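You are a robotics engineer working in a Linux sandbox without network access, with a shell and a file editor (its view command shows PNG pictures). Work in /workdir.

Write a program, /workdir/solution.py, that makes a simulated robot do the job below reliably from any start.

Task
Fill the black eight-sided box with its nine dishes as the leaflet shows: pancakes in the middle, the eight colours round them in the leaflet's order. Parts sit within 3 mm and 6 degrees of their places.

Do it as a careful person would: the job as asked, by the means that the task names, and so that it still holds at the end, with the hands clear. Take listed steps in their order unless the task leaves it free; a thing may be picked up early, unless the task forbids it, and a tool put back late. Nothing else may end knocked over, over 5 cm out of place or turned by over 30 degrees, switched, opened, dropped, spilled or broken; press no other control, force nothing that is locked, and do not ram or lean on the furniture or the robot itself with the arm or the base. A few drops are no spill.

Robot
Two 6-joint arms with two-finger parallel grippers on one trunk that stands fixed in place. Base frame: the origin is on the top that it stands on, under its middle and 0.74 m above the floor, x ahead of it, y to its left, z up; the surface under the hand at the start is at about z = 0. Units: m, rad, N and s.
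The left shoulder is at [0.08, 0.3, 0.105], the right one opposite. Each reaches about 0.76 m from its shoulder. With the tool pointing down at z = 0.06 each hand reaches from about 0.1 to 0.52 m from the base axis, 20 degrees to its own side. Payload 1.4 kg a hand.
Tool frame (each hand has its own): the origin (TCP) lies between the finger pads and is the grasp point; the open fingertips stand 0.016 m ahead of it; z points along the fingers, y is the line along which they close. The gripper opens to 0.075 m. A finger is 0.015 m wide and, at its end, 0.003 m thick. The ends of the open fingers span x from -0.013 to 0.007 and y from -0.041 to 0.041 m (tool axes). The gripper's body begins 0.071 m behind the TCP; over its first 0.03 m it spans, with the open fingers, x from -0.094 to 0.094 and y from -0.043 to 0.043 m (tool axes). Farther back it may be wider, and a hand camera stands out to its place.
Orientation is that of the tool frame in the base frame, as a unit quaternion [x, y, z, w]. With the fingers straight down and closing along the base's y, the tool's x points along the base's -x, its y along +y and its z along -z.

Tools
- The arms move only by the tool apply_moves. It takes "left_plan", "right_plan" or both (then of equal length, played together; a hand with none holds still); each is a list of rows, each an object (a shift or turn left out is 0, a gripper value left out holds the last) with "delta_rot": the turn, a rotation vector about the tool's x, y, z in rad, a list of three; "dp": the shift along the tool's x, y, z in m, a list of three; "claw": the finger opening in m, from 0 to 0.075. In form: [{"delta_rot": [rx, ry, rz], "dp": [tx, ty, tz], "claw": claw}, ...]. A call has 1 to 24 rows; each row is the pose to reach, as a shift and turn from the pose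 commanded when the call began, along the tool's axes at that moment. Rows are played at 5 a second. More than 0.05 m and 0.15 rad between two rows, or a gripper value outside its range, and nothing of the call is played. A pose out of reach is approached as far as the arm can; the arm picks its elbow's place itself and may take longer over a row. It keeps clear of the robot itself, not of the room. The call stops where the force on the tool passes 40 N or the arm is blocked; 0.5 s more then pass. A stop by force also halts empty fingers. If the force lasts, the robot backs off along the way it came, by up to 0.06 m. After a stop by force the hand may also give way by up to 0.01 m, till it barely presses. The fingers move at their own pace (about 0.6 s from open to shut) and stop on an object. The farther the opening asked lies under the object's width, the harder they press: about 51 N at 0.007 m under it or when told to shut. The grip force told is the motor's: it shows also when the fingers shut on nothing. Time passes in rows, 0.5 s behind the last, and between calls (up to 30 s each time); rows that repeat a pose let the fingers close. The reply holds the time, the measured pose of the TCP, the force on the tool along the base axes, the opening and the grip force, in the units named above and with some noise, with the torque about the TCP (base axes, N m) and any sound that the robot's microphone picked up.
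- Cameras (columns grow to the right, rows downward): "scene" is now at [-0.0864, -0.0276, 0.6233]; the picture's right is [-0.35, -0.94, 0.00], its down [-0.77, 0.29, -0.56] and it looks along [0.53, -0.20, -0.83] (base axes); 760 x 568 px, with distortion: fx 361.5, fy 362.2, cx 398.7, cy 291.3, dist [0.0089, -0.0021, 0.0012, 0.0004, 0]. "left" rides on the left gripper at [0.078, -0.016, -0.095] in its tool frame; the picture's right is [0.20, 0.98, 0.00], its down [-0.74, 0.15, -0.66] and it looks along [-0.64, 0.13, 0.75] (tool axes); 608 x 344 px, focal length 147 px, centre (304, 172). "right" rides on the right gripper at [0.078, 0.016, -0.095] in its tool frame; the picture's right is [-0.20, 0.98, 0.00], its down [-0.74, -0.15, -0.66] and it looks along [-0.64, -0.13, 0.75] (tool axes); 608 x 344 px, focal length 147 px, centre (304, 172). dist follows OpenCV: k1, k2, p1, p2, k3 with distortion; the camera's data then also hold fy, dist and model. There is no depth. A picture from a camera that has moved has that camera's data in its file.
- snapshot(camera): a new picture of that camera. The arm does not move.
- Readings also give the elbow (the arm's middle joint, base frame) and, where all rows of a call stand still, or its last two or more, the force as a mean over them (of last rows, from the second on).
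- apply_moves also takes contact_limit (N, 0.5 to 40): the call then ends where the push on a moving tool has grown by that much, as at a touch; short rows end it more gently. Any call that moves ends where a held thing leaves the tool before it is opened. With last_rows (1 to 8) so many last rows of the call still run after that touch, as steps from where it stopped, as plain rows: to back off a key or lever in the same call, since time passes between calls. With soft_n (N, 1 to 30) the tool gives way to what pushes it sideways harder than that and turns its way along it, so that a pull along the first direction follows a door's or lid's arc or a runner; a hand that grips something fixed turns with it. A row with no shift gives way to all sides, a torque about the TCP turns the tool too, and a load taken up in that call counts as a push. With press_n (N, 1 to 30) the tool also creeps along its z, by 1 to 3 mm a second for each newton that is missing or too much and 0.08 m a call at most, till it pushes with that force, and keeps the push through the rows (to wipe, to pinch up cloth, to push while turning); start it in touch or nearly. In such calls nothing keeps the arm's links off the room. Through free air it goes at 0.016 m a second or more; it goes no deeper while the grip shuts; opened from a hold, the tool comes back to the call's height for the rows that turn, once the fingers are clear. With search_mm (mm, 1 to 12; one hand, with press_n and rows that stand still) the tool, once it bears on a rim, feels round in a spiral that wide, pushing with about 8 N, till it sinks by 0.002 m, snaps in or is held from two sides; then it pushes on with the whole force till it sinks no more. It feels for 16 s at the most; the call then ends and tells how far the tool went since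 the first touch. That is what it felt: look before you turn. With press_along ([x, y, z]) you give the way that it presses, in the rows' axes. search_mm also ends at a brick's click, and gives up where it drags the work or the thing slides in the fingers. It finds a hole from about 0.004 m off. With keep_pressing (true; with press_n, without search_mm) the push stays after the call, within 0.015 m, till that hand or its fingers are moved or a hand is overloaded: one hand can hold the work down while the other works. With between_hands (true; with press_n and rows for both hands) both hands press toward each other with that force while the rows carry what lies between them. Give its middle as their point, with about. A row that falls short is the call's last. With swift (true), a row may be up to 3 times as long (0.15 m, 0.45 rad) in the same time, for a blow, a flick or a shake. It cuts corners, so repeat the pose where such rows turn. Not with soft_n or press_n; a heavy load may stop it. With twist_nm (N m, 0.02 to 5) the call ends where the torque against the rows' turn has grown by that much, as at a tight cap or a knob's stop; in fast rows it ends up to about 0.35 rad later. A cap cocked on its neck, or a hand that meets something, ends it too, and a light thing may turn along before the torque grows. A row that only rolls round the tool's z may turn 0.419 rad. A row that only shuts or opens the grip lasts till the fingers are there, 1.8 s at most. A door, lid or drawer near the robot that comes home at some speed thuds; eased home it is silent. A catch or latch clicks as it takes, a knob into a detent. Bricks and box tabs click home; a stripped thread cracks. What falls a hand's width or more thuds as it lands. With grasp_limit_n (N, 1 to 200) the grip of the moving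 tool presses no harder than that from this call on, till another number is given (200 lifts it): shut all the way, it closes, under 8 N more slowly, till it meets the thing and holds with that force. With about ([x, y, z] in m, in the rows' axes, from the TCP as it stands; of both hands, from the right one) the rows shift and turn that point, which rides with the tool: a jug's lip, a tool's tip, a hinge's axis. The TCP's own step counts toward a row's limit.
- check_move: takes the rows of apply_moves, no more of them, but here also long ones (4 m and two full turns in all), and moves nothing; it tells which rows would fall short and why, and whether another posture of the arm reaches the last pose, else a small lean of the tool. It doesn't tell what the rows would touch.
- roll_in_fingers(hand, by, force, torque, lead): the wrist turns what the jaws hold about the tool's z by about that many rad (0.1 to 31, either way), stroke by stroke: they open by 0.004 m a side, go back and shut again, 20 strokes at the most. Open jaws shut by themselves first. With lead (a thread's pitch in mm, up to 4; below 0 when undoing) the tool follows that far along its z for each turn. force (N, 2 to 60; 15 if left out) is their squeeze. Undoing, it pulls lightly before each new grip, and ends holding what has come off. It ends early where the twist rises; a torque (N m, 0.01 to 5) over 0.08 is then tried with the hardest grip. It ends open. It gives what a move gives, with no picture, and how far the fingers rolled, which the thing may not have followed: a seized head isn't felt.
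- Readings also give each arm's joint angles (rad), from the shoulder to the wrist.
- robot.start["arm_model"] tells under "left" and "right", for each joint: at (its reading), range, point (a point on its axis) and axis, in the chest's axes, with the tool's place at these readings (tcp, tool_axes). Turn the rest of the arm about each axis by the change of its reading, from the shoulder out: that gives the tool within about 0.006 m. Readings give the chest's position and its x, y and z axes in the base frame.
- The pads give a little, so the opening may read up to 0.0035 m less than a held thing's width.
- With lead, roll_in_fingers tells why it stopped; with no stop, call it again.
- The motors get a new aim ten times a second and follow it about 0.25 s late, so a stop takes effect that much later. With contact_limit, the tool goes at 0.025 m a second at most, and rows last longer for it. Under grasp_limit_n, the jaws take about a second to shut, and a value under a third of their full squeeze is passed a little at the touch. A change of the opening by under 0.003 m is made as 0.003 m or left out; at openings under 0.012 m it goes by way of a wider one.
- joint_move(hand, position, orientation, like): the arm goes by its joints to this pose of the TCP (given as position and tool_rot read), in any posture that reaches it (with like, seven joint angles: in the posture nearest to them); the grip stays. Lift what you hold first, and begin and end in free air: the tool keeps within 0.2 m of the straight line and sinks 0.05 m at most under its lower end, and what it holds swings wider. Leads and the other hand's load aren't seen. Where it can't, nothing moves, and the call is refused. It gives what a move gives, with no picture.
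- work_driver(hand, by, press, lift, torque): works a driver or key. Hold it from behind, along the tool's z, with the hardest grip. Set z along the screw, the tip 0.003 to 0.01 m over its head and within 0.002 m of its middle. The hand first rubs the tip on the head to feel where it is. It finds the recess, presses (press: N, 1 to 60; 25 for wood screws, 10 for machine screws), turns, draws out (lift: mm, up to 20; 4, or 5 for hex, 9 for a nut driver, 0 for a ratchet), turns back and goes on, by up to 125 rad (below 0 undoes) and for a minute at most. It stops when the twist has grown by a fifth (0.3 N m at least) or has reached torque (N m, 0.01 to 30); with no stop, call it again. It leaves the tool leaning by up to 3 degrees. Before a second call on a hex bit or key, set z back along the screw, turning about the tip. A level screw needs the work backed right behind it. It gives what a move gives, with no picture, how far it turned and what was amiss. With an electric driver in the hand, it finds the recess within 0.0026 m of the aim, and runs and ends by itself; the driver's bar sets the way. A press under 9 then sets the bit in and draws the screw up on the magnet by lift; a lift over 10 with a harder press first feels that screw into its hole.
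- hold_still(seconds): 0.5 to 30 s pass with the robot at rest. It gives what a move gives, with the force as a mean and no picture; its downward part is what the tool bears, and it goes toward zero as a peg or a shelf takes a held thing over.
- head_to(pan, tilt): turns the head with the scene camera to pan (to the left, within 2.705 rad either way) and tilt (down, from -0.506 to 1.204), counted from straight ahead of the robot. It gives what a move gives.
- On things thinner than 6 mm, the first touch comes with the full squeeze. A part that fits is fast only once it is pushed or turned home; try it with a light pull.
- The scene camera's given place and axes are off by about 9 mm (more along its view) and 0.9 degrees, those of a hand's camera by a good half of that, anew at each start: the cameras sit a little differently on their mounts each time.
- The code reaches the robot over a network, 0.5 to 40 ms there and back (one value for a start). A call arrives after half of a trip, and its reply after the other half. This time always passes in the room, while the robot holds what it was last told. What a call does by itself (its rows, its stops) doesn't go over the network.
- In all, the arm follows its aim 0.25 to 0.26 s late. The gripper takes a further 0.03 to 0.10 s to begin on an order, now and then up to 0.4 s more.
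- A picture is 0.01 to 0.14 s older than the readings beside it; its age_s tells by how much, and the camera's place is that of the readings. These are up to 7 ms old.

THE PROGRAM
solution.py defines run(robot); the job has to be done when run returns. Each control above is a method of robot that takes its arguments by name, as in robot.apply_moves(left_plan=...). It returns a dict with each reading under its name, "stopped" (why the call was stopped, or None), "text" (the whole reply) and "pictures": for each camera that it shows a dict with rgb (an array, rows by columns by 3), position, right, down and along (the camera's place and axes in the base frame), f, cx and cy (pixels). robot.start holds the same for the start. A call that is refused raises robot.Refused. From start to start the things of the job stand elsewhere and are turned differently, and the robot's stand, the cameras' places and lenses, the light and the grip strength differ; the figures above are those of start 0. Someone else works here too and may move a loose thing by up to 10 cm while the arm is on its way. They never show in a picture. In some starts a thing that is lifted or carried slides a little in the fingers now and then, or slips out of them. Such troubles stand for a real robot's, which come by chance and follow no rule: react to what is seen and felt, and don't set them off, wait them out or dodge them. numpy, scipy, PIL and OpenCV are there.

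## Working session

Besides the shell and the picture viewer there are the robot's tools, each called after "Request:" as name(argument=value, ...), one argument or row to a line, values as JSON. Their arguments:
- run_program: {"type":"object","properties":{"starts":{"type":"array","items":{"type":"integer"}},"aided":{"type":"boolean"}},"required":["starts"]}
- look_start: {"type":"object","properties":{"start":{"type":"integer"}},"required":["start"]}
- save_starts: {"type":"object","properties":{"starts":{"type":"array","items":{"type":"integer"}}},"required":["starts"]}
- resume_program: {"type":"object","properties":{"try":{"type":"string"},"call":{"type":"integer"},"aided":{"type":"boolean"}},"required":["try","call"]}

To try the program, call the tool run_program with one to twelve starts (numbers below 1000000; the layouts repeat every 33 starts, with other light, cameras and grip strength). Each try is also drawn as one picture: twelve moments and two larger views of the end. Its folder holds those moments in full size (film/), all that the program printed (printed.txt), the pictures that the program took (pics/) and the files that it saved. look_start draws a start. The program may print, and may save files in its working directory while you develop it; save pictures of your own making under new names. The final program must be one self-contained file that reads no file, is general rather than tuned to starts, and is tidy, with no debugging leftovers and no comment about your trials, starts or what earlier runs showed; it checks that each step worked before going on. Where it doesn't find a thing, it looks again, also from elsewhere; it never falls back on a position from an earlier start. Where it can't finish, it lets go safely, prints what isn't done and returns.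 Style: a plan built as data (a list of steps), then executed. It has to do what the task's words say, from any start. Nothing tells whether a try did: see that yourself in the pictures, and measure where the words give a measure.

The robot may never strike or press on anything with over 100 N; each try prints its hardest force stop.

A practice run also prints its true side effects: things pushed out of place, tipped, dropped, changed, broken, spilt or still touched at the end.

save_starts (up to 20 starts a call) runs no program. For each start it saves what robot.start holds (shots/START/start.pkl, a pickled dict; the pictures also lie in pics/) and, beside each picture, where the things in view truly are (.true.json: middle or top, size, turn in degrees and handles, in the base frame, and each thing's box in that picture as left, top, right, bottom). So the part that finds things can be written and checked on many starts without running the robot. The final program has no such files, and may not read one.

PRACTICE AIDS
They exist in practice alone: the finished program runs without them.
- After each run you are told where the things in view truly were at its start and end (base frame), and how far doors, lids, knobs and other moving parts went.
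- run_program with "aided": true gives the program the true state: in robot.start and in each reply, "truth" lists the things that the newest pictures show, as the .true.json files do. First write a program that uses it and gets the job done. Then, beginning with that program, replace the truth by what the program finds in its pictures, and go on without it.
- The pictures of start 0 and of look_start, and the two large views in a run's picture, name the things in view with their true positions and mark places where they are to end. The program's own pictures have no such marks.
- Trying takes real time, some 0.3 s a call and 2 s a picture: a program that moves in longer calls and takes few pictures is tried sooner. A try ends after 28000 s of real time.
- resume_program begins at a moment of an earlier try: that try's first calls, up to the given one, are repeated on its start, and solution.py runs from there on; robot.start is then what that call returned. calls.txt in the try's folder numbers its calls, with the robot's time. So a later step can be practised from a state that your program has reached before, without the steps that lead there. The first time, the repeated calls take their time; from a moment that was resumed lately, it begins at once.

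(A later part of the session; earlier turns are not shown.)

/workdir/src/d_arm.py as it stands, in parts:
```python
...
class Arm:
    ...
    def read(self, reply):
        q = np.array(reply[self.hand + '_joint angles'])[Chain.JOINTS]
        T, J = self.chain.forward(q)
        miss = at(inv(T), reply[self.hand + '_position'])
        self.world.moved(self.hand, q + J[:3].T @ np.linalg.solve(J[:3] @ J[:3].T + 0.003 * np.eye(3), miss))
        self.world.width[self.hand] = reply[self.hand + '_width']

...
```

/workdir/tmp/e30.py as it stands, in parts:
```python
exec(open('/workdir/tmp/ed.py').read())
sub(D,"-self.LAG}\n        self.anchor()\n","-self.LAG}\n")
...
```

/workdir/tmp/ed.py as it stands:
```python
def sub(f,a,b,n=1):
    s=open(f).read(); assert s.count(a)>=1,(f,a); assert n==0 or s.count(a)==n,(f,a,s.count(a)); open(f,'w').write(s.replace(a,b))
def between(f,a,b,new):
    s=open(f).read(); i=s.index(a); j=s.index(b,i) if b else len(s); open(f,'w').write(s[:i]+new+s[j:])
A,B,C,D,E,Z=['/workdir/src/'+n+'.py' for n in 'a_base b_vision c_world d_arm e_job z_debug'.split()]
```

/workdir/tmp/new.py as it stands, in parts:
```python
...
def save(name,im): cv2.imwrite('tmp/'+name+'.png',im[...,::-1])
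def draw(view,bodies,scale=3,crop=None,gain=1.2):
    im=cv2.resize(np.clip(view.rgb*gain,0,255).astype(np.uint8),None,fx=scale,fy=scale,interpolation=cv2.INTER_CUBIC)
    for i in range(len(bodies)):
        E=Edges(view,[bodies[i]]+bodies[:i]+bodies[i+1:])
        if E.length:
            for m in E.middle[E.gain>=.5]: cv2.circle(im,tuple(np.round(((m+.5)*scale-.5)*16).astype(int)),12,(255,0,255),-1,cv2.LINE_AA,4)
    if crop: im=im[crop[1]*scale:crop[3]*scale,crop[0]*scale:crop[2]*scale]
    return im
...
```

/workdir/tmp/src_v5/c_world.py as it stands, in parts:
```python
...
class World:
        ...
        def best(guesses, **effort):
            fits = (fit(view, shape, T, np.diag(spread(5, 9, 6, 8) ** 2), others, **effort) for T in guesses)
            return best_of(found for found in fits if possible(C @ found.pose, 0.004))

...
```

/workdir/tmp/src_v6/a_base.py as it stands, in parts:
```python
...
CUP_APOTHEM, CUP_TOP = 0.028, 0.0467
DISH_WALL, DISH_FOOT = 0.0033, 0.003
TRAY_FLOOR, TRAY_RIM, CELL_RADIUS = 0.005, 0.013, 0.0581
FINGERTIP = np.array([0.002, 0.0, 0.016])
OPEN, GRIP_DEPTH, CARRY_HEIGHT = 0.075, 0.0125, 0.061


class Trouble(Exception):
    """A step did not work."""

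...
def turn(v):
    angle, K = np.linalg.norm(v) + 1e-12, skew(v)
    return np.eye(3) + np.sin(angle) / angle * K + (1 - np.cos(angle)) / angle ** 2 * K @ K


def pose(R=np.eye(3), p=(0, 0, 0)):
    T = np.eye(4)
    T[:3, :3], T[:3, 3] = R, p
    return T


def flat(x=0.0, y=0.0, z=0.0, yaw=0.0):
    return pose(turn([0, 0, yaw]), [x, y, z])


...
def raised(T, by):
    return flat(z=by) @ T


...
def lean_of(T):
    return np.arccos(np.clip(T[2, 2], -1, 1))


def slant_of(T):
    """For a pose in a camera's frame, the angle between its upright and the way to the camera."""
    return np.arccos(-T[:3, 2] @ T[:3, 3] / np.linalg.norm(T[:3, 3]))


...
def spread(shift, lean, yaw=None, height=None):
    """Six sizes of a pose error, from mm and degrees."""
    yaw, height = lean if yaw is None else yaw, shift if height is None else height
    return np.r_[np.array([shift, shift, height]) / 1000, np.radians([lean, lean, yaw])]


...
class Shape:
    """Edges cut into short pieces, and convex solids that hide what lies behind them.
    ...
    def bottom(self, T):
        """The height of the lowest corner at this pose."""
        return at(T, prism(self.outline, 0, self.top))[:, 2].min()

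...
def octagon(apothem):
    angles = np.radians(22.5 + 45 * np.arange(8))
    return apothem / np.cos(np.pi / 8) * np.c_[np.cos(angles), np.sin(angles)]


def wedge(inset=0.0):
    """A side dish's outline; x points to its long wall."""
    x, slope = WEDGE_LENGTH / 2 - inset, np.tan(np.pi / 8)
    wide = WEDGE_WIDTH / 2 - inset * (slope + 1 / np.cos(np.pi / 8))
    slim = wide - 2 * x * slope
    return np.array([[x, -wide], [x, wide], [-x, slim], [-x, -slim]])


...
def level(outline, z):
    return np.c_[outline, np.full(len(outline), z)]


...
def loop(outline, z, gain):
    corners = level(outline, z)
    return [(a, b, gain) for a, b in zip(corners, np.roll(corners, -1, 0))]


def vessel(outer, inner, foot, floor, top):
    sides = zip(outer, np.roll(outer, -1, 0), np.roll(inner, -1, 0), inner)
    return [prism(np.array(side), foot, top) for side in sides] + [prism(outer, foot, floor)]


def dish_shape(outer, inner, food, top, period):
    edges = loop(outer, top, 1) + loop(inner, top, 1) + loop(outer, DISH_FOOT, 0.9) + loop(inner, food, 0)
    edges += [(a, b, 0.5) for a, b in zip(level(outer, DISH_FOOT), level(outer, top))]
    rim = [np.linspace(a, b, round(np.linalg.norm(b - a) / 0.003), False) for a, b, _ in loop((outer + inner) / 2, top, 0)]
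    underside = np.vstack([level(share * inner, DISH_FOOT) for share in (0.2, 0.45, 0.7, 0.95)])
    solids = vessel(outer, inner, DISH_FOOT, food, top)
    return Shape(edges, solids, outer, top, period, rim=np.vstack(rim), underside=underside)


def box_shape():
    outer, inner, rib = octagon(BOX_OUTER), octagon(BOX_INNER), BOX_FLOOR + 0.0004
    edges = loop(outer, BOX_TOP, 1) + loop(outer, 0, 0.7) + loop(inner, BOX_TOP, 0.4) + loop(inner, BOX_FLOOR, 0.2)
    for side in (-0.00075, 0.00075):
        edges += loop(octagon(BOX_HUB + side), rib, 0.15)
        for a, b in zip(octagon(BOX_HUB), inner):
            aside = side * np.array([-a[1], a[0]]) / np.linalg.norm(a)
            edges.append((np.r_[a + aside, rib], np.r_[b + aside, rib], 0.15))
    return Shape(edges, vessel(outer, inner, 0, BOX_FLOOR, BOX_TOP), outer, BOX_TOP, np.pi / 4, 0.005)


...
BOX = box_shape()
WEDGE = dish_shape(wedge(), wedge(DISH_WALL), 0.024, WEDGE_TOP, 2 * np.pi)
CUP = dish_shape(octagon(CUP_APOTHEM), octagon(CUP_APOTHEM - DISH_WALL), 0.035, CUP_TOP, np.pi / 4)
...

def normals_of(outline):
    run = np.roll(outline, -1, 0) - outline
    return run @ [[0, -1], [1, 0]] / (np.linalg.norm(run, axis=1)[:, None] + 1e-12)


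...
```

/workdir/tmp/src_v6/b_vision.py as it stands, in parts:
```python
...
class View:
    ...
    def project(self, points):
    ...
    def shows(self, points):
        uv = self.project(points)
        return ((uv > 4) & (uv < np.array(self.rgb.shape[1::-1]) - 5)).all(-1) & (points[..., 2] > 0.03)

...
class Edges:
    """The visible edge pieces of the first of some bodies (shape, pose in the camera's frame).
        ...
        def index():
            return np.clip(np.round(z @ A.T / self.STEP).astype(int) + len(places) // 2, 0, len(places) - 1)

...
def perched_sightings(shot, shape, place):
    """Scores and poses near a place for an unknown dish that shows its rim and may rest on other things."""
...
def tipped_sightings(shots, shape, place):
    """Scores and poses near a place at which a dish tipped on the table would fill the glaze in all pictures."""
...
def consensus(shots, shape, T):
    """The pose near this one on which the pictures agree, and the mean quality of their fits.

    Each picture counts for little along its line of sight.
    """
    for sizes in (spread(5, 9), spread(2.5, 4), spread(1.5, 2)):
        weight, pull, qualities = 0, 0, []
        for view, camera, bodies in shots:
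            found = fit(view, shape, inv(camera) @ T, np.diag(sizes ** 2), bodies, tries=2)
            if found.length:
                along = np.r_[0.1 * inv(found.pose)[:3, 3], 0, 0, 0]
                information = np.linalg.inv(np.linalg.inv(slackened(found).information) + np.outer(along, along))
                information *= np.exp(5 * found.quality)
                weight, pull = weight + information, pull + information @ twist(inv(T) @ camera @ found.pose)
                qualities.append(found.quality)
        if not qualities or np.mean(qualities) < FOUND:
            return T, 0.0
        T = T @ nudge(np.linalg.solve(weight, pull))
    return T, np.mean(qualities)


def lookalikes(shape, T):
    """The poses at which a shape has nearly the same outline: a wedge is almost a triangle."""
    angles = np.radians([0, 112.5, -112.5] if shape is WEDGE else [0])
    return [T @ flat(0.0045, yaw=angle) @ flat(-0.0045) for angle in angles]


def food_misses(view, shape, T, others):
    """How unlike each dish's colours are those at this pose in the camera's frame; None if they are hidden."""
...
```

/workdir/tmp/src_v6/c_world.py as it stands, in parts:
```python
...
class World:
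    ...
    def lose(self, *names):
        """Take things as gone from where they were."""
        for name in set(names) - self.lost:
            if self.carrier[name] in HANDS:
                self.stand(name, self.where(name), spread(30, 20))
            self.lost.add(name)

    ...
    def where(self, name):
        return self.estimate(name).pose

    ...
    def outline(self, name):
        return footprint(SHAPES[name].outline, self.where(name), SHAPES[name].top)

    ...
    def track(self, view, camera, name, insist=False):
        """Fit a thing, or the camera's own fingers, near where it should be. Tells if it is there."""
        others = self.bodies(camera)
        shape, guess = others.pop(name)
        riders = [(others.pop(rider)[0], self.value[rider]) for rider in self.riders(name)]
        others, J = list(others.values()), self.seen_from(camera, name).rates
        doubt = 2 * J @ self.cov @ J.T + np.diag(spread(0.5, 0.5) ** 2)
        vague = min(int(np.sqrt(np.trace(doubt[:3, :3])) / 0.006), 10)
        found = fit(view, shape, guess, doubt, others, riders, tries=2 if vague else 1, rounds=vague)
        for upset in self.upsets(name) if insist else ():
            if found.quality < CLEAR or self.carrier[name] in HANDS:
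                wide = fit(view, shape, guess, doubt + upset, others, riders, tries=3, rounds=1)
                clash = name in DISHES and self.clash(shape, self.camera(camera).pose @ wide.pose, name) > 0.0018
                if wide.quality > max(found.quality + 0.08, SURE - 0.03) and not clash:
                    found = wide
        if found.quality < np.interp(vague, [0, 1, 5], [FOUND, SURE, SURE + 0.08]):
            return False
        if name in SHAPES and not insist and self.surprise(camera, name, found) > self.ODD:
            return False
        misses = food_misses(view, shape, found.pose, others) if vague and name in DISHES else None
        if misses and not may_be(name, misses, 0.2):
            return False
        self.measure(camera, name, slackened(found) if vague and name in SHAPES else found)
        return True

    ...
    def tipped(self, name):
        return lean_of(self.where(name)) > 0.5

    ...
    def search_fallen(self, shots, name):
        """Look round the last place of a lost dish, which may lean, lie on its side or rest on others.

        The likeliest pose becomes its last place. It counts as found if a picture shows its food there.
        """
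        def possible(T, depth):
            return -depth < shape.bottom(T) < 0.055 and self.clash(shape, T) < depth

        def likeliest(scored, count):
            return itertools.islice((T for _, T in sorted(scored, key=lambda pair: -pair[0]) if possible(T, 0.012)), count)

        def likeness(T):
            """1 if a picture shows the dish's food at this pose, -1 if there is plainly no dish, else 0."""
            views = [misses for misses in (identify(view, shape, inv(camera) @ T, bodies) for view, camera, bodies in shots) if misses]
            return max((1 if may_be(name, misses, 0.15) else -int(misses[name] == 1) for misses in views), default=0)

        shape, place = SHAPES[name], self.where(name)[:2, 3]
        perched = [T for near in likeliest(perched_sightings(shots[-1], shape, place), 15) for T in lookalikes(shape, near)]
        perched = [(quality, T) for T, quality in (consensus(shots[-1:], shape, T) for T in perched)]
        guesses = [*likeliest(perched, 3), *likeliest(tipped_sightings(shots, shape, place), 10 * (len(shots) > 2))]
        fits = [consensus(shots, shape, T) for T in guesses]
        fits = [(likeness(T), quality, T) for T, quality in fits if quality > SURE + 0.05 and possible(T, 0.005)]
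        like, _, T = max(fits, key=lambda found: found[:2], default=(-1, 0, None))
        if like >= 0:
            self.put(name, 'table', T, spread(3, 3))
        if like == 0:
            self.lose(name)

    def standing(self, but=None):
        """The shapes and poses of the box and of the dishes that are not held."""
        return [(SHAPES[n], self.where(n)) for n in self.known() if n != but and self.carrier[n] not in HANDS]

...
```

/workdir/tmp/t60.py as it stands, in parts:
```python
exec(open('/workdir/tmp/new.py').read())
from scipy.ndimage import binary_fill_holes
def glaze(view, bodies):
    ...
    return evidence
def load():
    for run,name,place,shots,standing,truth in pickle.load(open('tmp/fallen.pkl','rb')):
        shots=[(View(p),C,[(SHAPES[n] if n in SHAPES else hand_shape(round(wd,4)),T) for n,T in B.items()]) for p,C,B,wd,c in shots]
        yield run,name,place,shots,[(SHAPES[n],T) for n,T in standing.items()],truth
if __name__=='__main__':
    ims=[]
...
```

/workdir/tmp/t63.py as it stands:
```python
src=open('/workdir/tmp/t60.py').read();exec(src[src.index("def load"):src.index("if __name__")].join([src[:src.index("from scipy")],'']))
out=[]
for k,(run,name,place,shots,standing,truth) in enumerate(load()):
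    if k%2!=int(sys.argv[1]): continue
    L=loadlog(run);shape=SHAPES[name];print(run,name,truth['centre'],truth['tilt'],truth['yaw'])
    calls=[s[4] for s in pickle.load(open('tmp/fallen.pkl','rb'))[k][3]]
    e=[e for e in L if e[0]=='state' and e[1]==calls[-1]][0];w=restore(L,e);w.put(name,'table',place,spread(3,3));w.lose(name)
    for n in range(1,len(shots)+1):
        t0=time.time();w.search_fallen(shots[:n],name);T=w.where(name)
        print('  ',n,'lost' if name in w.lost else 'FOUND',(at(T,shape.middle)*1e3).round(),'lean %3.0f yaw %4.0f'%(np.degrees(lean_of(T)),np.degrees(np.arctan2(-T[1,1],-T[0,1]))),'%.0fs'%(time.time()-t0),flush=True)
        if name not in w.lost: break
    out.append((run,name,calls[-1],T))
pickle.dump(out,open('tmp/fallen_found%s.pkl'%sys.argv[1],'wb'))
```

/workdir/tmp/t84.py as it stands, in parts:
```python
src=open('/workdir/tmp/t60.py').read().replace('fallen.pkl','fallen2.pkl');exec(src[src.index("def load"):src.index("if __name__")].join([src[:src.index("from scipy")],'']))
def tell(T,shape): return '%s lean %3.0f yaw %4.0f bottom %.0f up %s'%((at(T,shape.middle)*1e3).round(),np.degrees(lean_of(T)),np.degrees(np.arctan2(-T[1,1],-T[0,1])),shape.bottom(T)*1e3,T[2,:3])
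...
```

View /workdir/tmp/a.png

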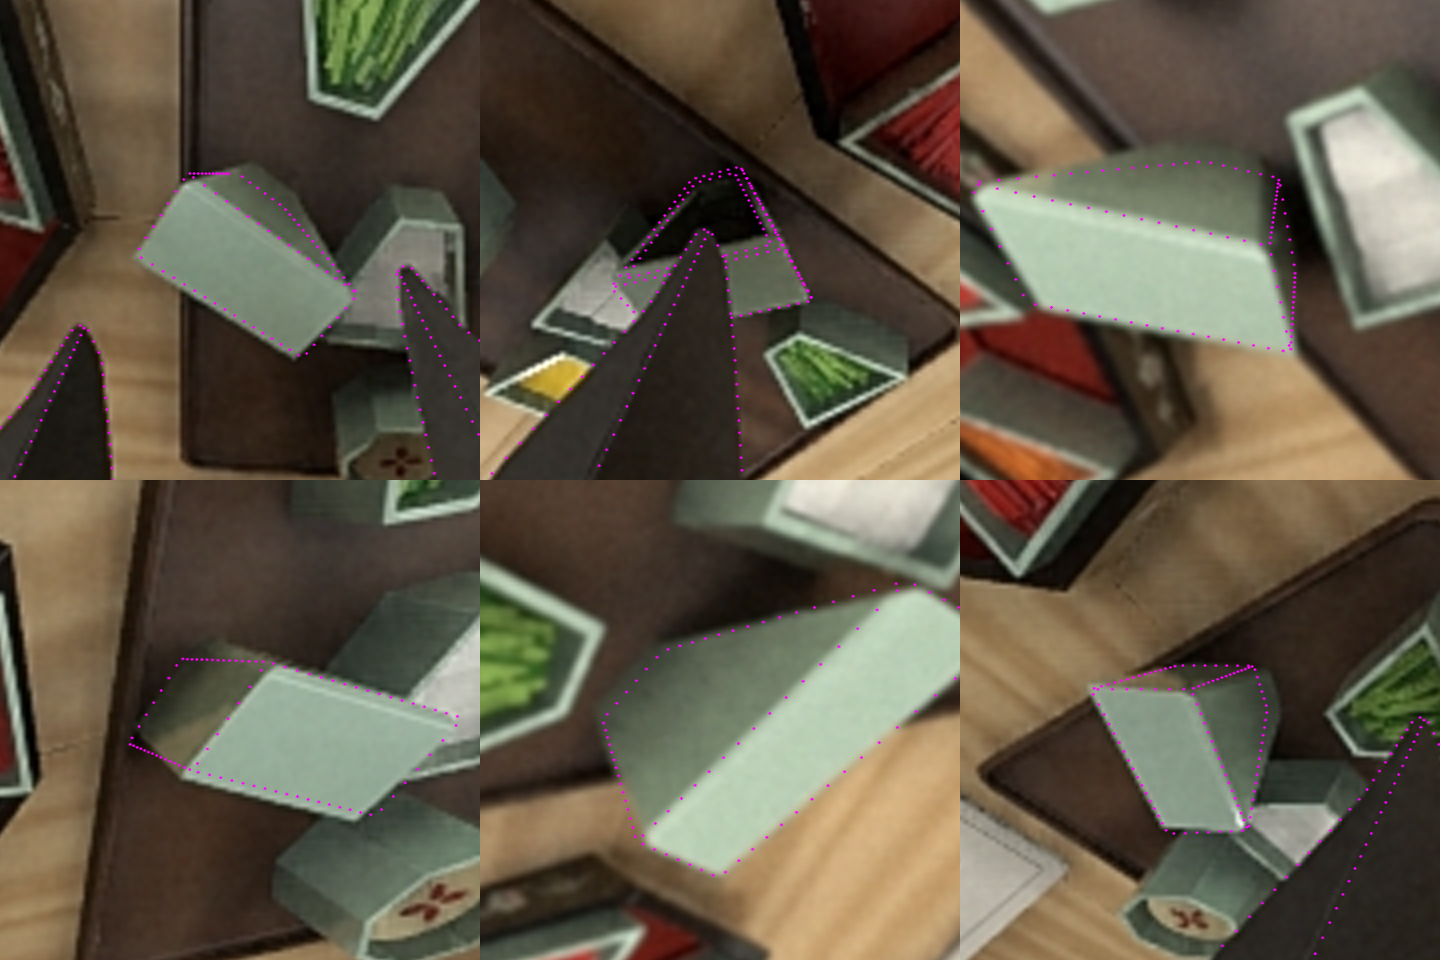

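```bash
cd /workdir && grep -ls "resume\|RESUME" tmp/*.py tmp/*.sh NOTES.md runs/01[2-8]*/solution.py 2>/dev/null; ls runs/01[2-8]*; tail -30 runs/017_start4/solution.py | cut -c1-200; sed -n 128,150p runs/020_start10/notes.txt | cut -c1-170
```

```text
runs/012_start5:
calls.txt
film
film.png
pics
printed.txt
solution.py

runs/013_start5:
calls.txt
film
film.png
pics
printed.txt
solution.py

runs/014_start5:
calls.txt
film
film.png
pics
printed.txt
solution.py

runs/015_start5:
calls.txt
film
film.png
pics
printed.txt
solution.py

runs/016_start1:
calls.txt
film
film.png
log.pkl
notes.txt
pics
printed.txt
solution.py

runs/016_start4:
calls.txt
film
film.png
log.pkl
notes.txt
pics
printed.txt
solution.py

runs/016_start5:
calls.txt
film
film.png
log.pkl
notes.txt
pics
printed.txt
solution.py

runs/016_start7:
calls.txt
film
film.png
log.pkl
notes.txt
pics
printed.txt
solution.py

runs/017_start4:
calls.txt
film
film.png
pics
printed.txt
solution.py

runs/018_start4:
calls.txt
cm.pkl
film
film.png
pics
printed.txt
solution.py

def run(robot):
    plan=[{'dp': [-0.0027606927821404725, -0.0009871095865097157, 0.001543371706242025], 'delta_rot': [-0.0022848237313015463, -0.001693100501700462, -0.004149560273533869], 'claw': 0.075}, {'dp': [-0
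    print(robot.check_move(right_plan=plan)['text'][:900])
    print(robot.apply_moves(right_plan=plan)['text'][:600])
[303 697s]   steer 1.9/2.0 [-1.08 -0.75  1.38  0.03  0.25 -0.08] calls 2
[307 702s]   steer 1.0/1.5 [-0.72 -0.35  0.61  0.02  0.03 -0.07] calls 4
[308 704s]   grip 0.0651 0.0653
[310 708s]   no fit right black mushroom ['0.37'] 28
[310 708s] RELEASED radish table [228.12   5.3   95.47] False
[310 708s] PICK black mushroom right lean 45 at [288.68 -10.3   37.81]
[313 715s]   UPSET black mushroom table q 0.90 chi 167 [ 9.59  5.14 -0.86 -0.29 -5.86  2.47]
[313 715s] search right still lost []
[313 715s] TROUBLE the black mushroom has moved
[313 715s] PICK black mushroom right lean 60 at [284.72 -13.44  46.73]
[315 719s] search right still lost []
[319 723s]   steer 1.3/2.1 [-0.76  0.28 -0.15  0.69  0.23 -0.68] calls 4
[326 731s]   steer 1.2/1.4 [-0.22  0.44 -1.09  0.02  0.12  0.08] calls 7
[327 733s]   grip 0.04791619616394936 0.048
[328 734s]   grip 0.075 0.075
[328 734s] TROUBLE the grip on the black mushroom reads 48 mm
[329 737s] PICK black mushroom right lean 60 at [282.73 -14.97  45.19]
[331 738s] search right still lost []
[333 741s]   steer 1.5/2.1 [-0.48  0.2   1.44  0.02 -0.13 -0.01] calls 2
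[340 749s]   steer 1.2/1.4 [-0.64  0.11  0.93  0.17  0.35 -0.06] calls 7
[341 751s]   grip 0.04791619616394936 0.048
[342 752s]   grip 0.075 0.075
[342 752s] TROUBLE the grip on the black mushroom reads 48 mm
```

```bash
cd /workdir && export OMP_NUM_THREADS=1 && cat > tmp/t85.py <<'E'
src=open('/workdir/tmp/t60.py').read().replace('fallen.pkl','fallen2.pkl');exec(src[src.index("def load"):src.index("if __name__")].join([src[:src.index("from scipy")],'']))
cases=list(load())
ims=[]
for k,T,sel in ((4,flat(.3045,-.0215,.0326,np.radians(58+90))@pose(turn([0,-np.pi/2,0]))@flat(*-WEDGE.middle),(0,2,4)),
                (7,flat(.280,-.099,.021,np.radians(174))@pose(turn([0,0,np.pi]))@pose(turn([np.pi/2,0,0]))@flat(yaw=np.radians(-22.5))@flat(*-WEDGE.middle),(0,1,2))):
  run,name,place,shots,standing,truth=cases[k];shape=WEDGE
  print(T[2,:3],np.degrees(np.arctan2(-T[1,1],-T[0,1])),shape.bottom(T))
  for i in sel:
    v,C,B=shots[i]
    u=v.project(at(inv(C)@T,shape.middle)).astype(int);u=np.clip(u,60,[548,284])
    im=draw(v,[(shape,inv(C)@T)]+B[-1:],5,(u[0]-60,u[1]-60,u[0]+60,u[1]+60),1.3 if k==4 else 1);ims.append(im)
save('a',np.vstack([np.hstack(ims[:3]),np.hstack(ims[3:6])]))
E
python3 tmp/t85.py
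```

```text
[1. 0. 0.] 58.000000000023824 0.004950000000012708
[-0.38  0.92  0.  ] 174.00000000014649 -0.02103929498688094
```

View /workdir/tmp/a.png

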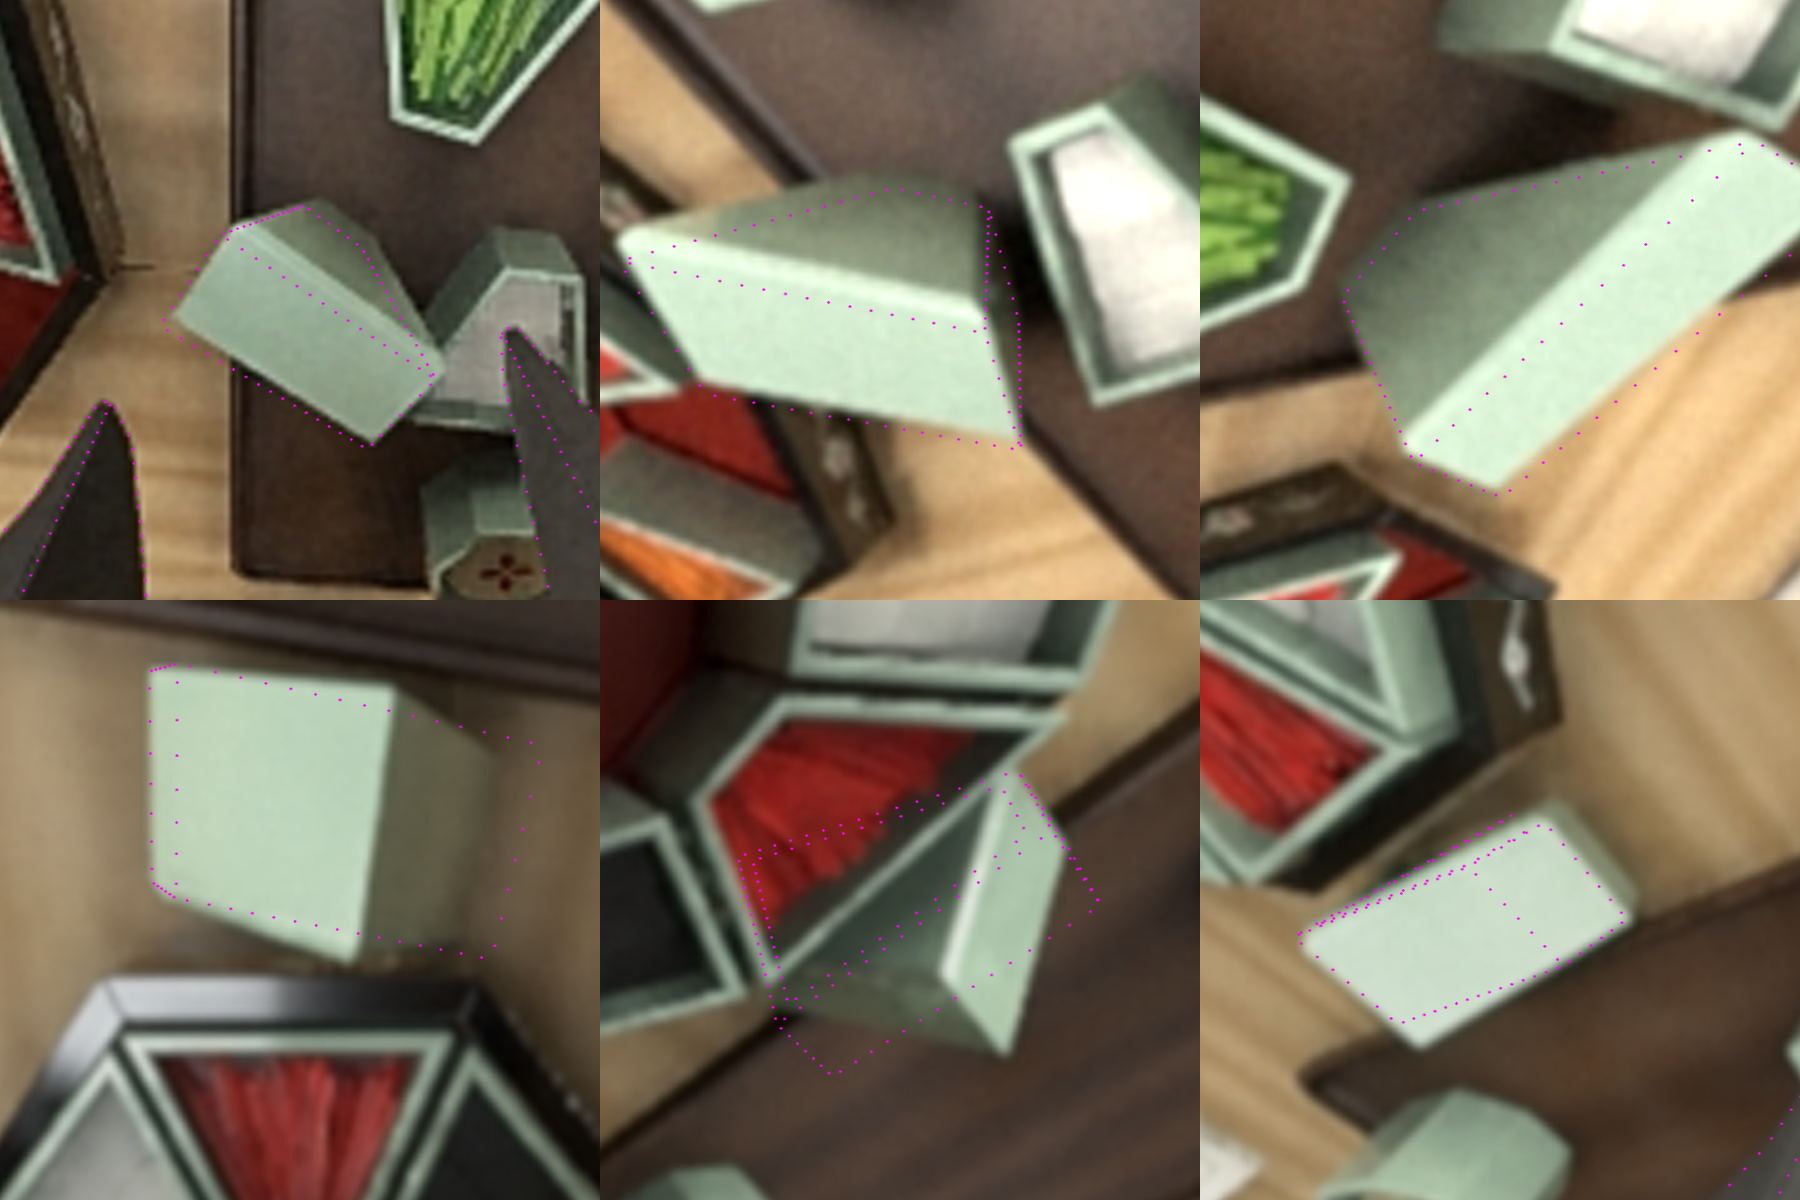

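```bash
cd /workdir && export OMP_NUM_THREADS=1 && cat > tmp/t86.py <<'E'
src=open('/workdir/tmp/t60.py').read().replace('fallen.pkl','fallen2.pkl');exec(src[src.index("def load"):src.index("if __name__")].join([src[:src.index("from scipy")],'']))
def tell(T,shape): return '%s lean %3.0f yaw %4.0f bottom %4.1f up %s'%((at(T,shape.middle)*1e3).round(),np.degrees(lean_of(T)),np.degrees(np.arctan2(-T[1,1],-T[0,1])),shape.bottom(T)*1e3,T[2,:3])
cases=list(load())
def lying(x,y,up,yaw,ground):
    a=np.arctan2(up[1],up[0])
    T=pose(turn([np.pi/2,0,0]))@flat(yaw=np.pi/2-a)
    T=flat(x,y,0,np.radians(yaw)-np.arctan2(-T[1,1],-T[0,1]))@T@flat(*-WEDGE.middle)
    return raised(T,ground-WEDGE.bottom(T))
G={4:lying(.304,-.020,(1,0),58,.005),5:lying(.234,-.330,(.38,.92),179,0),6:lying(.251,.016,(-1,0),26,.005),7:lying(.280,-.099,(.38,-.92),174,0),8:lying(.282,-.098,(.38,-.92),174,0),9:lying(.339,-.389,(.38,-.92),-53,.005)}
for k,T in G.items():
    run,name,place,shots,standing,truth=cases[k];print(run,name,tell(T,WEDGE))
    for foot in (0,.001,.002,.003):
        DISH_FOOT=foot;S=dish_shape(wedge(), wedge(DISH_WALL), 0.024, WEDGE_TOP, 2 * np.pi)
        F,q=consensus(shots,S,T)
        fs=[fit(v,S,inv(C)@T,np.diag(spread(4,4)**2),B,tries=2) for v,C,B in shots]
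        print('   foot',foot,'q %.3f'%q,tell(F,WEDGE),' '.join('%.2f/%+.0f'%(f.quality,(np.linalg.norm(at(f.pose,WEDGE.middle))-np.linalg.norm(at(inv(s[1])@T,WEDGE.middle)))*1e3) for f,s in zip(fs,shots)))
    print('   slants',[round(np.degrees(slant_of(inv(C)@T))) for v,C,B in shots])
E
python3 tmp/t86.py
```

```text
runs/020_start10 black mushroom [304. -20.  33.] lean  90 yaw   58 bottom  5.0 up [1. 0. 0.]
   foot 0 q 0.735 [303. -20.  33.] lean  87 yaw   57 bottom  4.1 up [1.   0.   0.05] 0.82/-2 0.58/+3 0.77/-1 0.74/-2 0.84/+5 0.75/-0
   foot 0.001 q 0.718 [303. -19.  33.] lean  85 yaw   57 bottom  4.2 up [ 1.   -0.01  0.08] 0.77/-5 0.58/+3 0.75/-3 0.67/-7 0.84/+3 0.72/-4
   foot 0.002 q 0.653 [304. -20.  33.] lean  83 yaw   57 bottom  3.4 up [ 0.99 -0.    0.13] 0.75/-5 0.57/+0 0.74/-4 0.67/-14 0.83/+0 0.68/-9
   foot 0.003 q 0.624 [305. -20.  33.] lean  80 yaw   58 bottom  2.0 up [ 0.98 -0.02  0.18] 0.69/-10 0.56/-3 0.73/-6 0.54/-15 0.81/-4 0.64/-5
   slants [108, 58, 113, 92, 135, 117]
runs/020_start12 beef [ 234. -330.   21.] lean  90 yaw  179 bottom  0.0 up [0.38 0.92 0.  ]
   foot 0 q 0.786 [ 235. -329.   21.] lean  89 yaw  174 bottom -0.6 up [0.39 0.92 0.02] 0.75/+4 0.80/-1 0.82/-1 0.75/+2
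   foot 0.001 q 0.751 [ 235. -329.   21.] lean  89 yaw  174 bottom -0.8 up [0.4  0.92 0.02] 0.74/+0 0.80/-2 0.80/-5 0.76/+1
   foot 0.002 q 0.717 [ 235. -330.   20.] lean  89 yaw  175 bottom -1.1 up [0.38 0.93 0.02] 0.71/-4 0.76/-3 0.77/-9 0.73/-1
   foot 0.003 q 0.661 [ 235. -331.   19.] lean  90 yaw  177 bottom -2.2 up [0.37 0.93 0.01] 0.70/-8 0.63/-3 0.75/-13 0.61/-0
   slants [75, 88, 126, 55]
runs/020_start13 radish [251.  16.  33.] lean  90 yaw   26 bottom  5.0 up [-1.  0.  0.]
   foot 0 q 0.648 [251.  17.  33.] lean  90 yaw   27 bottom  5.1 up [-1.    0.02  0.  ] 0.58/-0 0.62/+8 0.82/+2
   foot 0.001 q 0.671 [251.  17.  33.] lean  90 yaw   26 bottom  5.0 up [-1.    0.02  0.01] 0.58/-2 0.65/+5 0.86/+1
   foot 0.002 q 0.680 [251.  16.  33.] lean  90 yaw   27 bottom  5.1 up [-1.    0.02 -0.  ] 0.58/-4 0.66/+3 0.84/-1
   foot 0.003 q 0.643 [251.  16.  33.] lean  91 yaw   26 bottom  4.9 up [-1.    0.02 -0.01] 0.60/-5 0.65/+1 0.81/-2
   slants [116, 56, 83]
runs/020_start14 egg yolk [280. -99.  21.] lean  90 yaw  174 bottom  0.0 up [ 0.38 -0.92  0.  ]
   foot 0 q 0.815 [280. -97.  20.] lean  88 yaw -178 bottom -1.5 up [ 0.38 -0.92  0.04] 0.84/+1 0.81/-3 0.92/-2 0.71/-5
   foot 0.001 q 0.778 [280. -98.  20.] lean  88 yaw  179 bottom -2.0 up [ 0.39 -0.92  0.03] 0.86/-3 0.80/-3 0.82/-1 0.68/-7
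   foot 0.002 q 0.748 [280. -99.  20.] lean  87 yaw -177 bottom -2.1 up [ 0.39 -0.92  0.05] 0.85/-8 0.79/-3 0.81/-0 0.68/-4
   foot 0.003 q 0.708 [280. -99.  20.] lean  86 yaw -175 bottom -2.6 up [ 0.39 -0.92  0.06] 0.81/-13 0.78/-4 0.75/+0 0.65/-11
   slants [84, 134, 94, 52]
runs/020_start14 egg yolk [282. -98.  21.] lean  90 yaw  174 bottom  0.0 up [ 0.38 -0.92  0.  ]
   foot 0 q 0.853 [281. -96.  20.] lean  88 yaw -179 bottom -1.1 up [ 0.38 -0.92  0.04] 0.85/+1 0.90/-2 0.92/-2 0.74/-0
   foot 0.001 q 0.834 [281. -97.  21.] lean  87 yaw -178 bottom -1.1 up [ 0.4  -0.92  0.05] 0.84/-4 0.90/-3 0.83/-2 0.73/-4
   foot 0.002 q 0.786 [281. -97.  21.] lean  87 yaw -176 bottom -1.2 up [ 0.4  -0.92  0.06] 0.83/-2 0.89/-4 0.81/+0 0.70/-7
   foot 0.003 q 0.697 [282. -97.  21.] lean  84 yaw -170 bottom -2.3 up [ 0.4  -0.91  0.1 ] 0.80/-5 0.87/-6 0.76/-0 0.64/-0
   slants [84, 129, 94, 54]
runs/020_start21 red pepper [ 339. -389.   26.] lean  90 yaw  -53 bottom  5.0 up [ 0.38 -0.92  0.  ]
   foot 0 q 0.707 [ 339. -389.   26.] lean  90 yaw  -53 bottom  4.5 up [ 0.38 -0.93 -0.  ] 0.76/+2 0.80/+6 0.73/+3 0.67/+7
   foot 0.001 q 0.728 [ 340. -389.   25.] lean  90 yaw  -53 bottom  4.4 up [ 0.38 -0.93 -0.  ] 0.75/+2 0.83/+3 0.75/-1 0.72/+4
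   foot 0.002 q 0.766 [ 340. -389.   25.] lean  90 yaw  -53 bottom  4.5 up [ 0.38 -0.92  0.  ] 0.74/+2 0.82/-1 0.74/-6 0.76/+2
   foot 0.003 q 0.734 [ 339. -389.   26.] lean  90 yaw  -54 bottom  4.8 up [ 0.39 -0.92  0.01] 0.74/+0 0.78/-5 0.71/-1 0.77/+1
   slants [102, 111, 74, 62]
```

```bash
cd /workdir && export OMP_NUM_THREADS=1 && cat > tmp/e31.py <<'EOF'
exec(open('/workdir/tmp/ed.py').read())
sub(A,"DISH_WALL, DISH_FOOT = 0.0033, 0.003\n","DISH_WALL, DISH_FOOT = 0.0033, 0.003\n")
between(A,"def dish_shape(","def box_shape","""def dish_shape(outline, food, top, period, foot):
    outer, inner = outline(0), outline(DISH_WALL)
    edges = loop(outer, top, 1) + loop(inner, top, 1) + loop(outer, foot, 0.9) + loop(inner, food, 0)
    edges += [(a, b, 0.5) for a, b in zip(level(outer, foot), level(outer, top))]
    rim = [np.linspace(a, b, round(np.linalg.norm(b - a) / 0.003), False) for a, b, _ in loop((outer + inner) / 2, top, 0)]
    underside = np.vstack([level(share * inner, foot) for share in (0.2, 0.45, 0.7, 0.95)])
    return Shape(edges, vessel(outer, inner, foot, food, top), outer, top, period, rim=np.vstack(rim), underside=underside)


""")
between(A,"WEDGE = dish_shape","CELLS =","""WEDGE, TIPPED_WEDGE = (dish_shape(wedge, 0.024, WEDGE_TOP, 2 * np.pi, foot) for foot in DISH_FEET)
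CUP, TIPPED_CUP = (dish_shape(cup, 0.035, CUP_TOP, np.pi / 4, foot) for foot in DISH_FEET)
""")
sub(A,"DISH_WALL, DISH_FOOT = 0.0033, 0.003\n","DISH_WALL = 0.0033\n# Where a dish's wall seems to end below: standing, and tipped, when its chamfer comes into the light.\nDISH_FEET = 0.003, 0.0007\n")
sub(A,"def wedge(inset=0.0):","""def cup(inset):
    return octagon(CUP_APOTHEM - inset)


def wedge(inset):""")
sub(A,"""def normals_of(outline):""","""def as_seen(shape, T):
    return {WEDGE: TIPPED_WEDGE, CUP: TIPPED_CUP}.get(shape, shape) if lean_of(T) > TIPPED else shape


def normals_of(outline):""")
sub(A,"OPEN, GRIP_DEPTH, CARRY_HEIGHT = 0.075, 0.0125, 0.061\n","OPEN, GRIP_DEPTH, CARRY_HEIGHT = 0.075, 0.0125, 0.061\n\n# The lean in rad from which a dish counts as tipped.\nTIPPED = 0.5\n")
sub(B,"found = fit(view, shape, inv(camera) @ T, np.diag(sizes ** 2), bodies, tries=2)","found = fit(view, as_seen(shape, T), inv(camera) @ T, np.diag(sizes ** 2), bodies, tries=2)")
sub(C,"return lean_of(self.where(name)) > 0.5","return lean_of(self.where(name)) > TIPPED")
sub(C,"""        found = fit(view, shape, guess, doubt, others, riders, tries=2 if vague else 1, rounds=vague)""","""        model = as_seen(shape, self.where(name))
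        found = fit(view, model, guess, doubt, others, riders, tries=2 if vague else 1, rounds=vague)""")
sub(C,"wide = fit(view, shape, guess, doubt + upset","wide = fit(view, model, guess, doubt + upset")
EOF
python3 tmp/e31.py; grep -n "DISH_FOOT\|wedge()" src/*; sed 's/fallen.pkl/fallen2.pkl/g; s/src=open(.\/workdir\/tmp\/t60.py.).read()/src=open("\/workdir\/tmp\/t60.py").read().replace("fallen"+".pkl","fallen2.pkl")/; s/fallen_found/fallen2_found/' tmp/t63.py > tmp/t63b.py
(for t in t63 t63b; do python3 tmp/$t.py 0; done > tmp/o0.txt 2>&1 & for t in t63 t63b; do python3 tmp/$t.py 1; done > tmp/o1.txt 2>&1; wait); cat tmp/o0.txt tmp/o1.txt | awk '/^runs/{if(l)print h, "=>", l; h=$0; next}{l=$0}END{print h,"=>",l}'
```

```text
runs/011_start5 red pepper [0.325, -0.295, 0.021] 90 41.0 =>    7 lost [ 331. -294.   20.] lean  90 yaw   40 29s
runs/011_start7 cucumber [0.289, -0.091, 0.021] 90 4.0 =>    3 FOUND [287. -94.  20.] lean  90 yaw    5 19s
runs/011_start1 beef [0.274, -0.287, 0.031] 56 168.0 =>    5 FOUND [ 276. -289.   32.] lean  56 yaw  168 25s
runs/011_start2 pancake [0.281, -0.11, 0.066] 0 111.0 =>    1 FOUND [ 281. -111.   67.] lean   1 yaw  -24 8s
runs/019_start1 beef [0.281, -0.287, 0.03] 48 178.0 =>    2 FOUND [ 283. -291.   32.] lean  47 yaw  177 13s
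runs/019_start4 beef [0.248, -0.326, 0.031] 57 180.0 =>    4 FOUND [ 245. -322.   32.] lean  58 yaw  180 17s
runs/020_start10 black mushroom [0.309, -0.015, 0.032] 90 58.0 =>    5 FOUND [299. -24.  41.] lean  85 yaw -113 26s
runs/020_start13 radish [0.251, 0.013, 0.032] 90 26.0 =>    3 FOUND [251.  17.  33.] lean  90 yaw   26 15s
runs/020_start14 egg yolk [0.293, -0.098, 0.021] 90 174.0 =>    4 lost [282. -99.  20.] lean  92 yaw   -0 24s
runs/020_start9 cucumber [0.299, -0.167, 0.041] 53 -95.0 =>    1 FOUND [ 289. -167.   40.] lean  53 yaw  -96 19s
runs/011_start5 red pepper [0.325, -0.295, 0.021] 90 41.0 =>    5 lost [ 333. -295.   21.] lean  90 yaw   40 21s
runs/011_start7 cucumber [0.289, -0.091, 0.021] 90 4.0 =>    3 FOUND [287. -94.  20.] lean  91 yaw    7 18s
runs/011_start4 red cabbage [0.199, -0.323, 0.031] 49 -36.0 =>    1 FOUND [ 196. -320.   29.] lean  49 yaw  -37 11s
runs/019_start3 red pepper [0.292, -0.378, 0.035] 51 0.0 =>    1 FOUND [ 286. -368.   35.] lean  50 yaw    1 15s
runs/019_start8 pancake [0.242, 0.033, 0.033] 90 9.0 =>    3 FOUND [249.  34.  33.] lean  91 yaw  100 9s
runs/020_start12 beef [0.24, -0.321, 0.021] 90 179.0 =>    4 lost [ 235. -330.   21.] lean  89 yaw  176 20s
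runs/020_start14 egg yolk [0.291, -0.099, 0.021] 90 174.0 =>    4 lost [ 280. -100.   20.] lean  91 yaw   -3 22s
runs/020_start21 red pepper [0.341, -0.39, 0.026] 90 -53.0 =>    4 FOUND [ 339. -389.   26.] lean  90 yaw  -52 23s
```

```bash
cd /workdir && export OMP_NUM_THREADS=1 && cat > tmp/e32.py <<'EOF'
exec(open('/workdir/tmp/ed.py').read())
between(C,"        shape, place = SHAPES[name], self.where(name)[:2, 3]\n        perched","    def standing(","""        def best(guesses):
            \"\"\"The more pictures agree on a pose, the less its likeness counts.\"\"\"
            fits = [consensus(shots, shape, T) for T in guesses]
            fits = [(likeness(T), quality, T) for T, quality in fits if quality > SURE + 0.05 and possible(T, 0.005)]
            fits = [(quality + 0.25 * like / len(shots), like, T) for like, quality, T in fits if like >= 0]
            return max(fits, key=lambda found: found[0], default=(0, 0, None))[1:]

        shape, place = SHAPES[name], self.where(name)[:2, 3]
        perched = [T for near in likeliest(perched_sightings(shots[-1], shape, place), 15) for T in lookalikes(shape, near)]
        perched = [(quality, T) for T, quality in (consensus(shots[-1:], shape, T) for T in perched)]
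        like, T = best([*likeliest(perched, 3), *likeliest(tipped_sightings(shots, shape, place), 10 * (len(shots) > 2))])
        if T is not None and lean_of(T) > 2 * TIPPED:
            like, T = best(lookalikes(shape, T) + lookalikes(shape, T @ flat(z=shape.top) @ pose(turn([np.pi, 0, 0]))))
        if T is not None:
            self.put(name, 'table', T, spread(3, 3))
        if not like:
            self.lose(name)

""")
EOF
python3 tmp/e32.py
(for t in t63 t63b; do python3 tmp/$t.py 0; done > tmp/o0.txt 2>&1 & for t in t63 t63b; do python3 tmp/$t.py 1; done > tmp/o1.txt 2>&1; wait); cat tmp/o0.txt tmp/o1.txt | awk '/^runs/{if(l)print h, "=>", l; h=$0; next}{l=$0}END{print h,"=>",l}'
```

```text
Still running in the background as job /tmp/bash_jobs.1000/632b578d5b7d (pid 8358).
```

```bash
cat /tmp/bash_jobs.1000/632b578d5b7d/stdout; cd /workdir; grep -A7 "start10\|start12" tmp/o0.txt tmp/o1.txt | cut -c1-100
```

```text
runs/011_start5 red pepper [0.325, -0.295, 0.021] 90 41.0 =>    7 lost [ 331. -294.   20.] lean  90 yaw   40 36s
runs/011_start7 cucumber [0.289, -0.091, 0.021] 90 4.0 =>    3 FOUND [287. -94.  20.] lean  90 yaw    5 25s
runs/011_start1 beef [0.274, -0.287, 0.031] 56 168.0 =>    5 FOUND [ 276. -289.   32.] lean  56 yaw  168 23s
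runs/011_start2 pancake [0.281, -0.11, 0.066] 0 111.0 =>    1 FOUND [ 281. -111.   67.] lean   1 yaw  -24 8s
runs/019_start1 beef [0.281, -0.287, 0.03] 48 178.0 =>    2 FOUND [ 283. -291.   32.] lean  47 yaw  177 13s
runs/019_start4 beef [0.248, -0.326, 0.031] 57 180.0 =>    4 FOUND [ 245. -323.   32.] lean  58 yaw  180 20s
runs/020_start10 black mushroom [0.309, -0.015, 0.032] 90 58.0 =>    5 FOUND [303. -19.  34.] lean  86 yaw   58 25s
runs/020_start13 radish [0.251, 0.013, 0.032] 90 26.0 =>    3 FOUND [251.  17.  33.] lean  90 yaw   26 18s
runs/020_start14 egg yolk [0.293, -0.098, 0.021] 90 174.0 =>    4 lost [282. -99.  20.] lean  92 yaw   -0 25s
runs/020_start9 cucumber [0.299, -0.167, 0.041] 53 -95.0 =>    1 FOUND [ 289. -167.   40.] lean  53 yaw  -96 16s
runs/011_start5 red pepper [0.325, -0.295, 0.021] 90 41.0 =>    5 lost [ 333. -295.   21.] lean  89 yaw   38 27s
runs/011_start7 cucumber [0.289, -0.091, 0.021] 90 4.0 =>    3 FOUND [287. -94.  20.] lean  91 yaw    7 26s
runs/011_start4 red cabbage [0.199, -0.323, 0.031] 49 -36.0 =>    1 FOUND [ 196. -320.   29.] lean  49 yaw  -37 14s
runs/019_start3 red pepper [0.292, -0.378, 0.035] 51 0.0 =>    1 FOUND [ 286. -368.   35.] lean  50 yaw    1 20s
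runs/019_start8 pancake [0.242, 0.033, 0.033] 90 9.0 =>    3 FOUND [249.  35.  33.] lean  91 yaw   99 10s
runs/020_start12 beef [0.24, -0.321, 0.021] 90 179.0 =>    4 lost [ 235. -329.   21.] lean  89 yaw  174 21s
runs/020_start14 egg yolk [0.291, -0.099, 0.021] 90 174.0 =>    4 lost [ 280. -100.   20.] lean  91 yaw   -3 24s
runs/020_start21 red pepper [0.341, -0.39, 0.026] 90 -53.0 =>    4 FOUND [ 339. -389.   26.] lean  90 yaw  -53 22s
tmp/o0.txt:runs/020_start10 black mushroom [0.309, -0.015, 0.032] 90 58.0
tmp/o0.txt-   1 lost [280. -28.  23.] lean   0 yaw   52 10s
tmp/o0.txt-   2 lost [280. -28.  23.] lean   0 yaw   52 9s
tmp/o0.txt-   3 lost [280. -28.  23.] lean   0 yaw   52 14s
tmp/o0.txt-   4 lost [280. -28.  23.] lean   0 yaw   52 17s
tmp/o0.txt-   5 FOUND [303. -19.  34.] lean  86 yaw   58 25s
tmp/o0.txt-runs/020_start13 radish [0.251, 0.013, 0.032] 90 26.0
tmp/o0.txt-   1 lost [202.  -4.  45.] lean  62 yaw -100 13s
--
tmp/o1.txt:runs/020_start12 beef [0.24, -0.321, 0.021] 90 179.0
tmp/o1.txt-   1 lost [ 250. -320.   23.] lean   0 yaw  141 11s
tmp/o1.txt-   2 lost [ 250. -320.   23.] lean   0 yaw  141 10s
tmp/o1.txt-   3 lost [ 235. -329.   21.] lean  89 yaw  174 20s
tmp/o1.txt-   4 lost [ 235. -329.   21.] lean  89 yaw  174 21s
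tmp/o1.txt-runs/020_start14 egg yolk [0.291, -0.099, 0.021] 90 174.0
tmp/o1.txt-   1 lost [ 263. -126.   28.] lean   0 yaw -135 14s
tmp/o1.txt-   2 lost [ 263. -126.   28.] lean   0 yaw -135 12s
```

```bash
cd /workdir && export OMP_NUM_THREADS=1 && cat > tmp/t87.py <<'E'
src=open('/workdir/tmp/t86.py').read();exec(src[:src.index("for k,T in G.items()")])
ims=[]
for k in (5,7,8,4):
    T=G[k];run,name,place,shots,standing,truth=cases[k];T,q=consensus(shots,WEDGE,T);print(run,name,'%.3f'%q,tell(T,WEDGE))
    for v,C,B in shots:
        P=inv(C)@T
        if slant_of(P)<1.3:
            m=food_misses(v,WEDGE,P,B);print('   slant %.2f whole %s ratio %.2f'%(slant_of(P),v.shows(at(P,WEDGE.rim)).all(),Edges(v,[(WEDGE,P),*B]).length/Edges(v,[(WEDGE,P)]).length), m and (round(m[name],2),min(m,key=m.get),round(min(m.values()),2)))
            u=v.project(at(P,WEDGE.middle)).astype(int);u=np.clip(u,40,[568,304])
            ims.append(draw(v,[(TIPPED_WEDGE,P)]+B,5,(u[0]-40,u[1]-40,u[0]+40,u[1]+40),1.1))
save('a',np.hstack(ims))
E
python3 tmp/t87.py
```

```text
runs/020_start12 beef 0.778 [ 235. -329.   21.] lean  89 yaw  175 bottom -0.6 up [0.39 0.92 0.02]
   slant 1.30 whole True ratio 1.00 None
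   slant 0.93 whole True ratio 0.66 (1.0, 'carrot', 1.0)
runs/020_start14 egg yolk 0.805 [280. -98.  20.] lean  88 yaw -180 bottom -1.5 up [ 0.39 -0.92  0.03]
   slant 0.88 whole True ratio 1.00 (1.0, 'carrot', 1.0)
runs/020_start14 egg yolk 0.842 [281. -97.  21.] lean  88 yaw -179 bottom -1.1 up [ 0.4  -0.92  0.04]
   slant 0.90 whole True ratio 1.00 (1.0, 'carrot', 1.0)
runs/020_start10 black mushroom 0.720 [303. -19.  33.] lean  86 yaw   57 bottom  4.4 up [ 1.   -0.01  0.07]
   slant 0.95 whole True ratio 0.90 (np.float64(0.12), 'black mushroom', np.float64(0.12))
```

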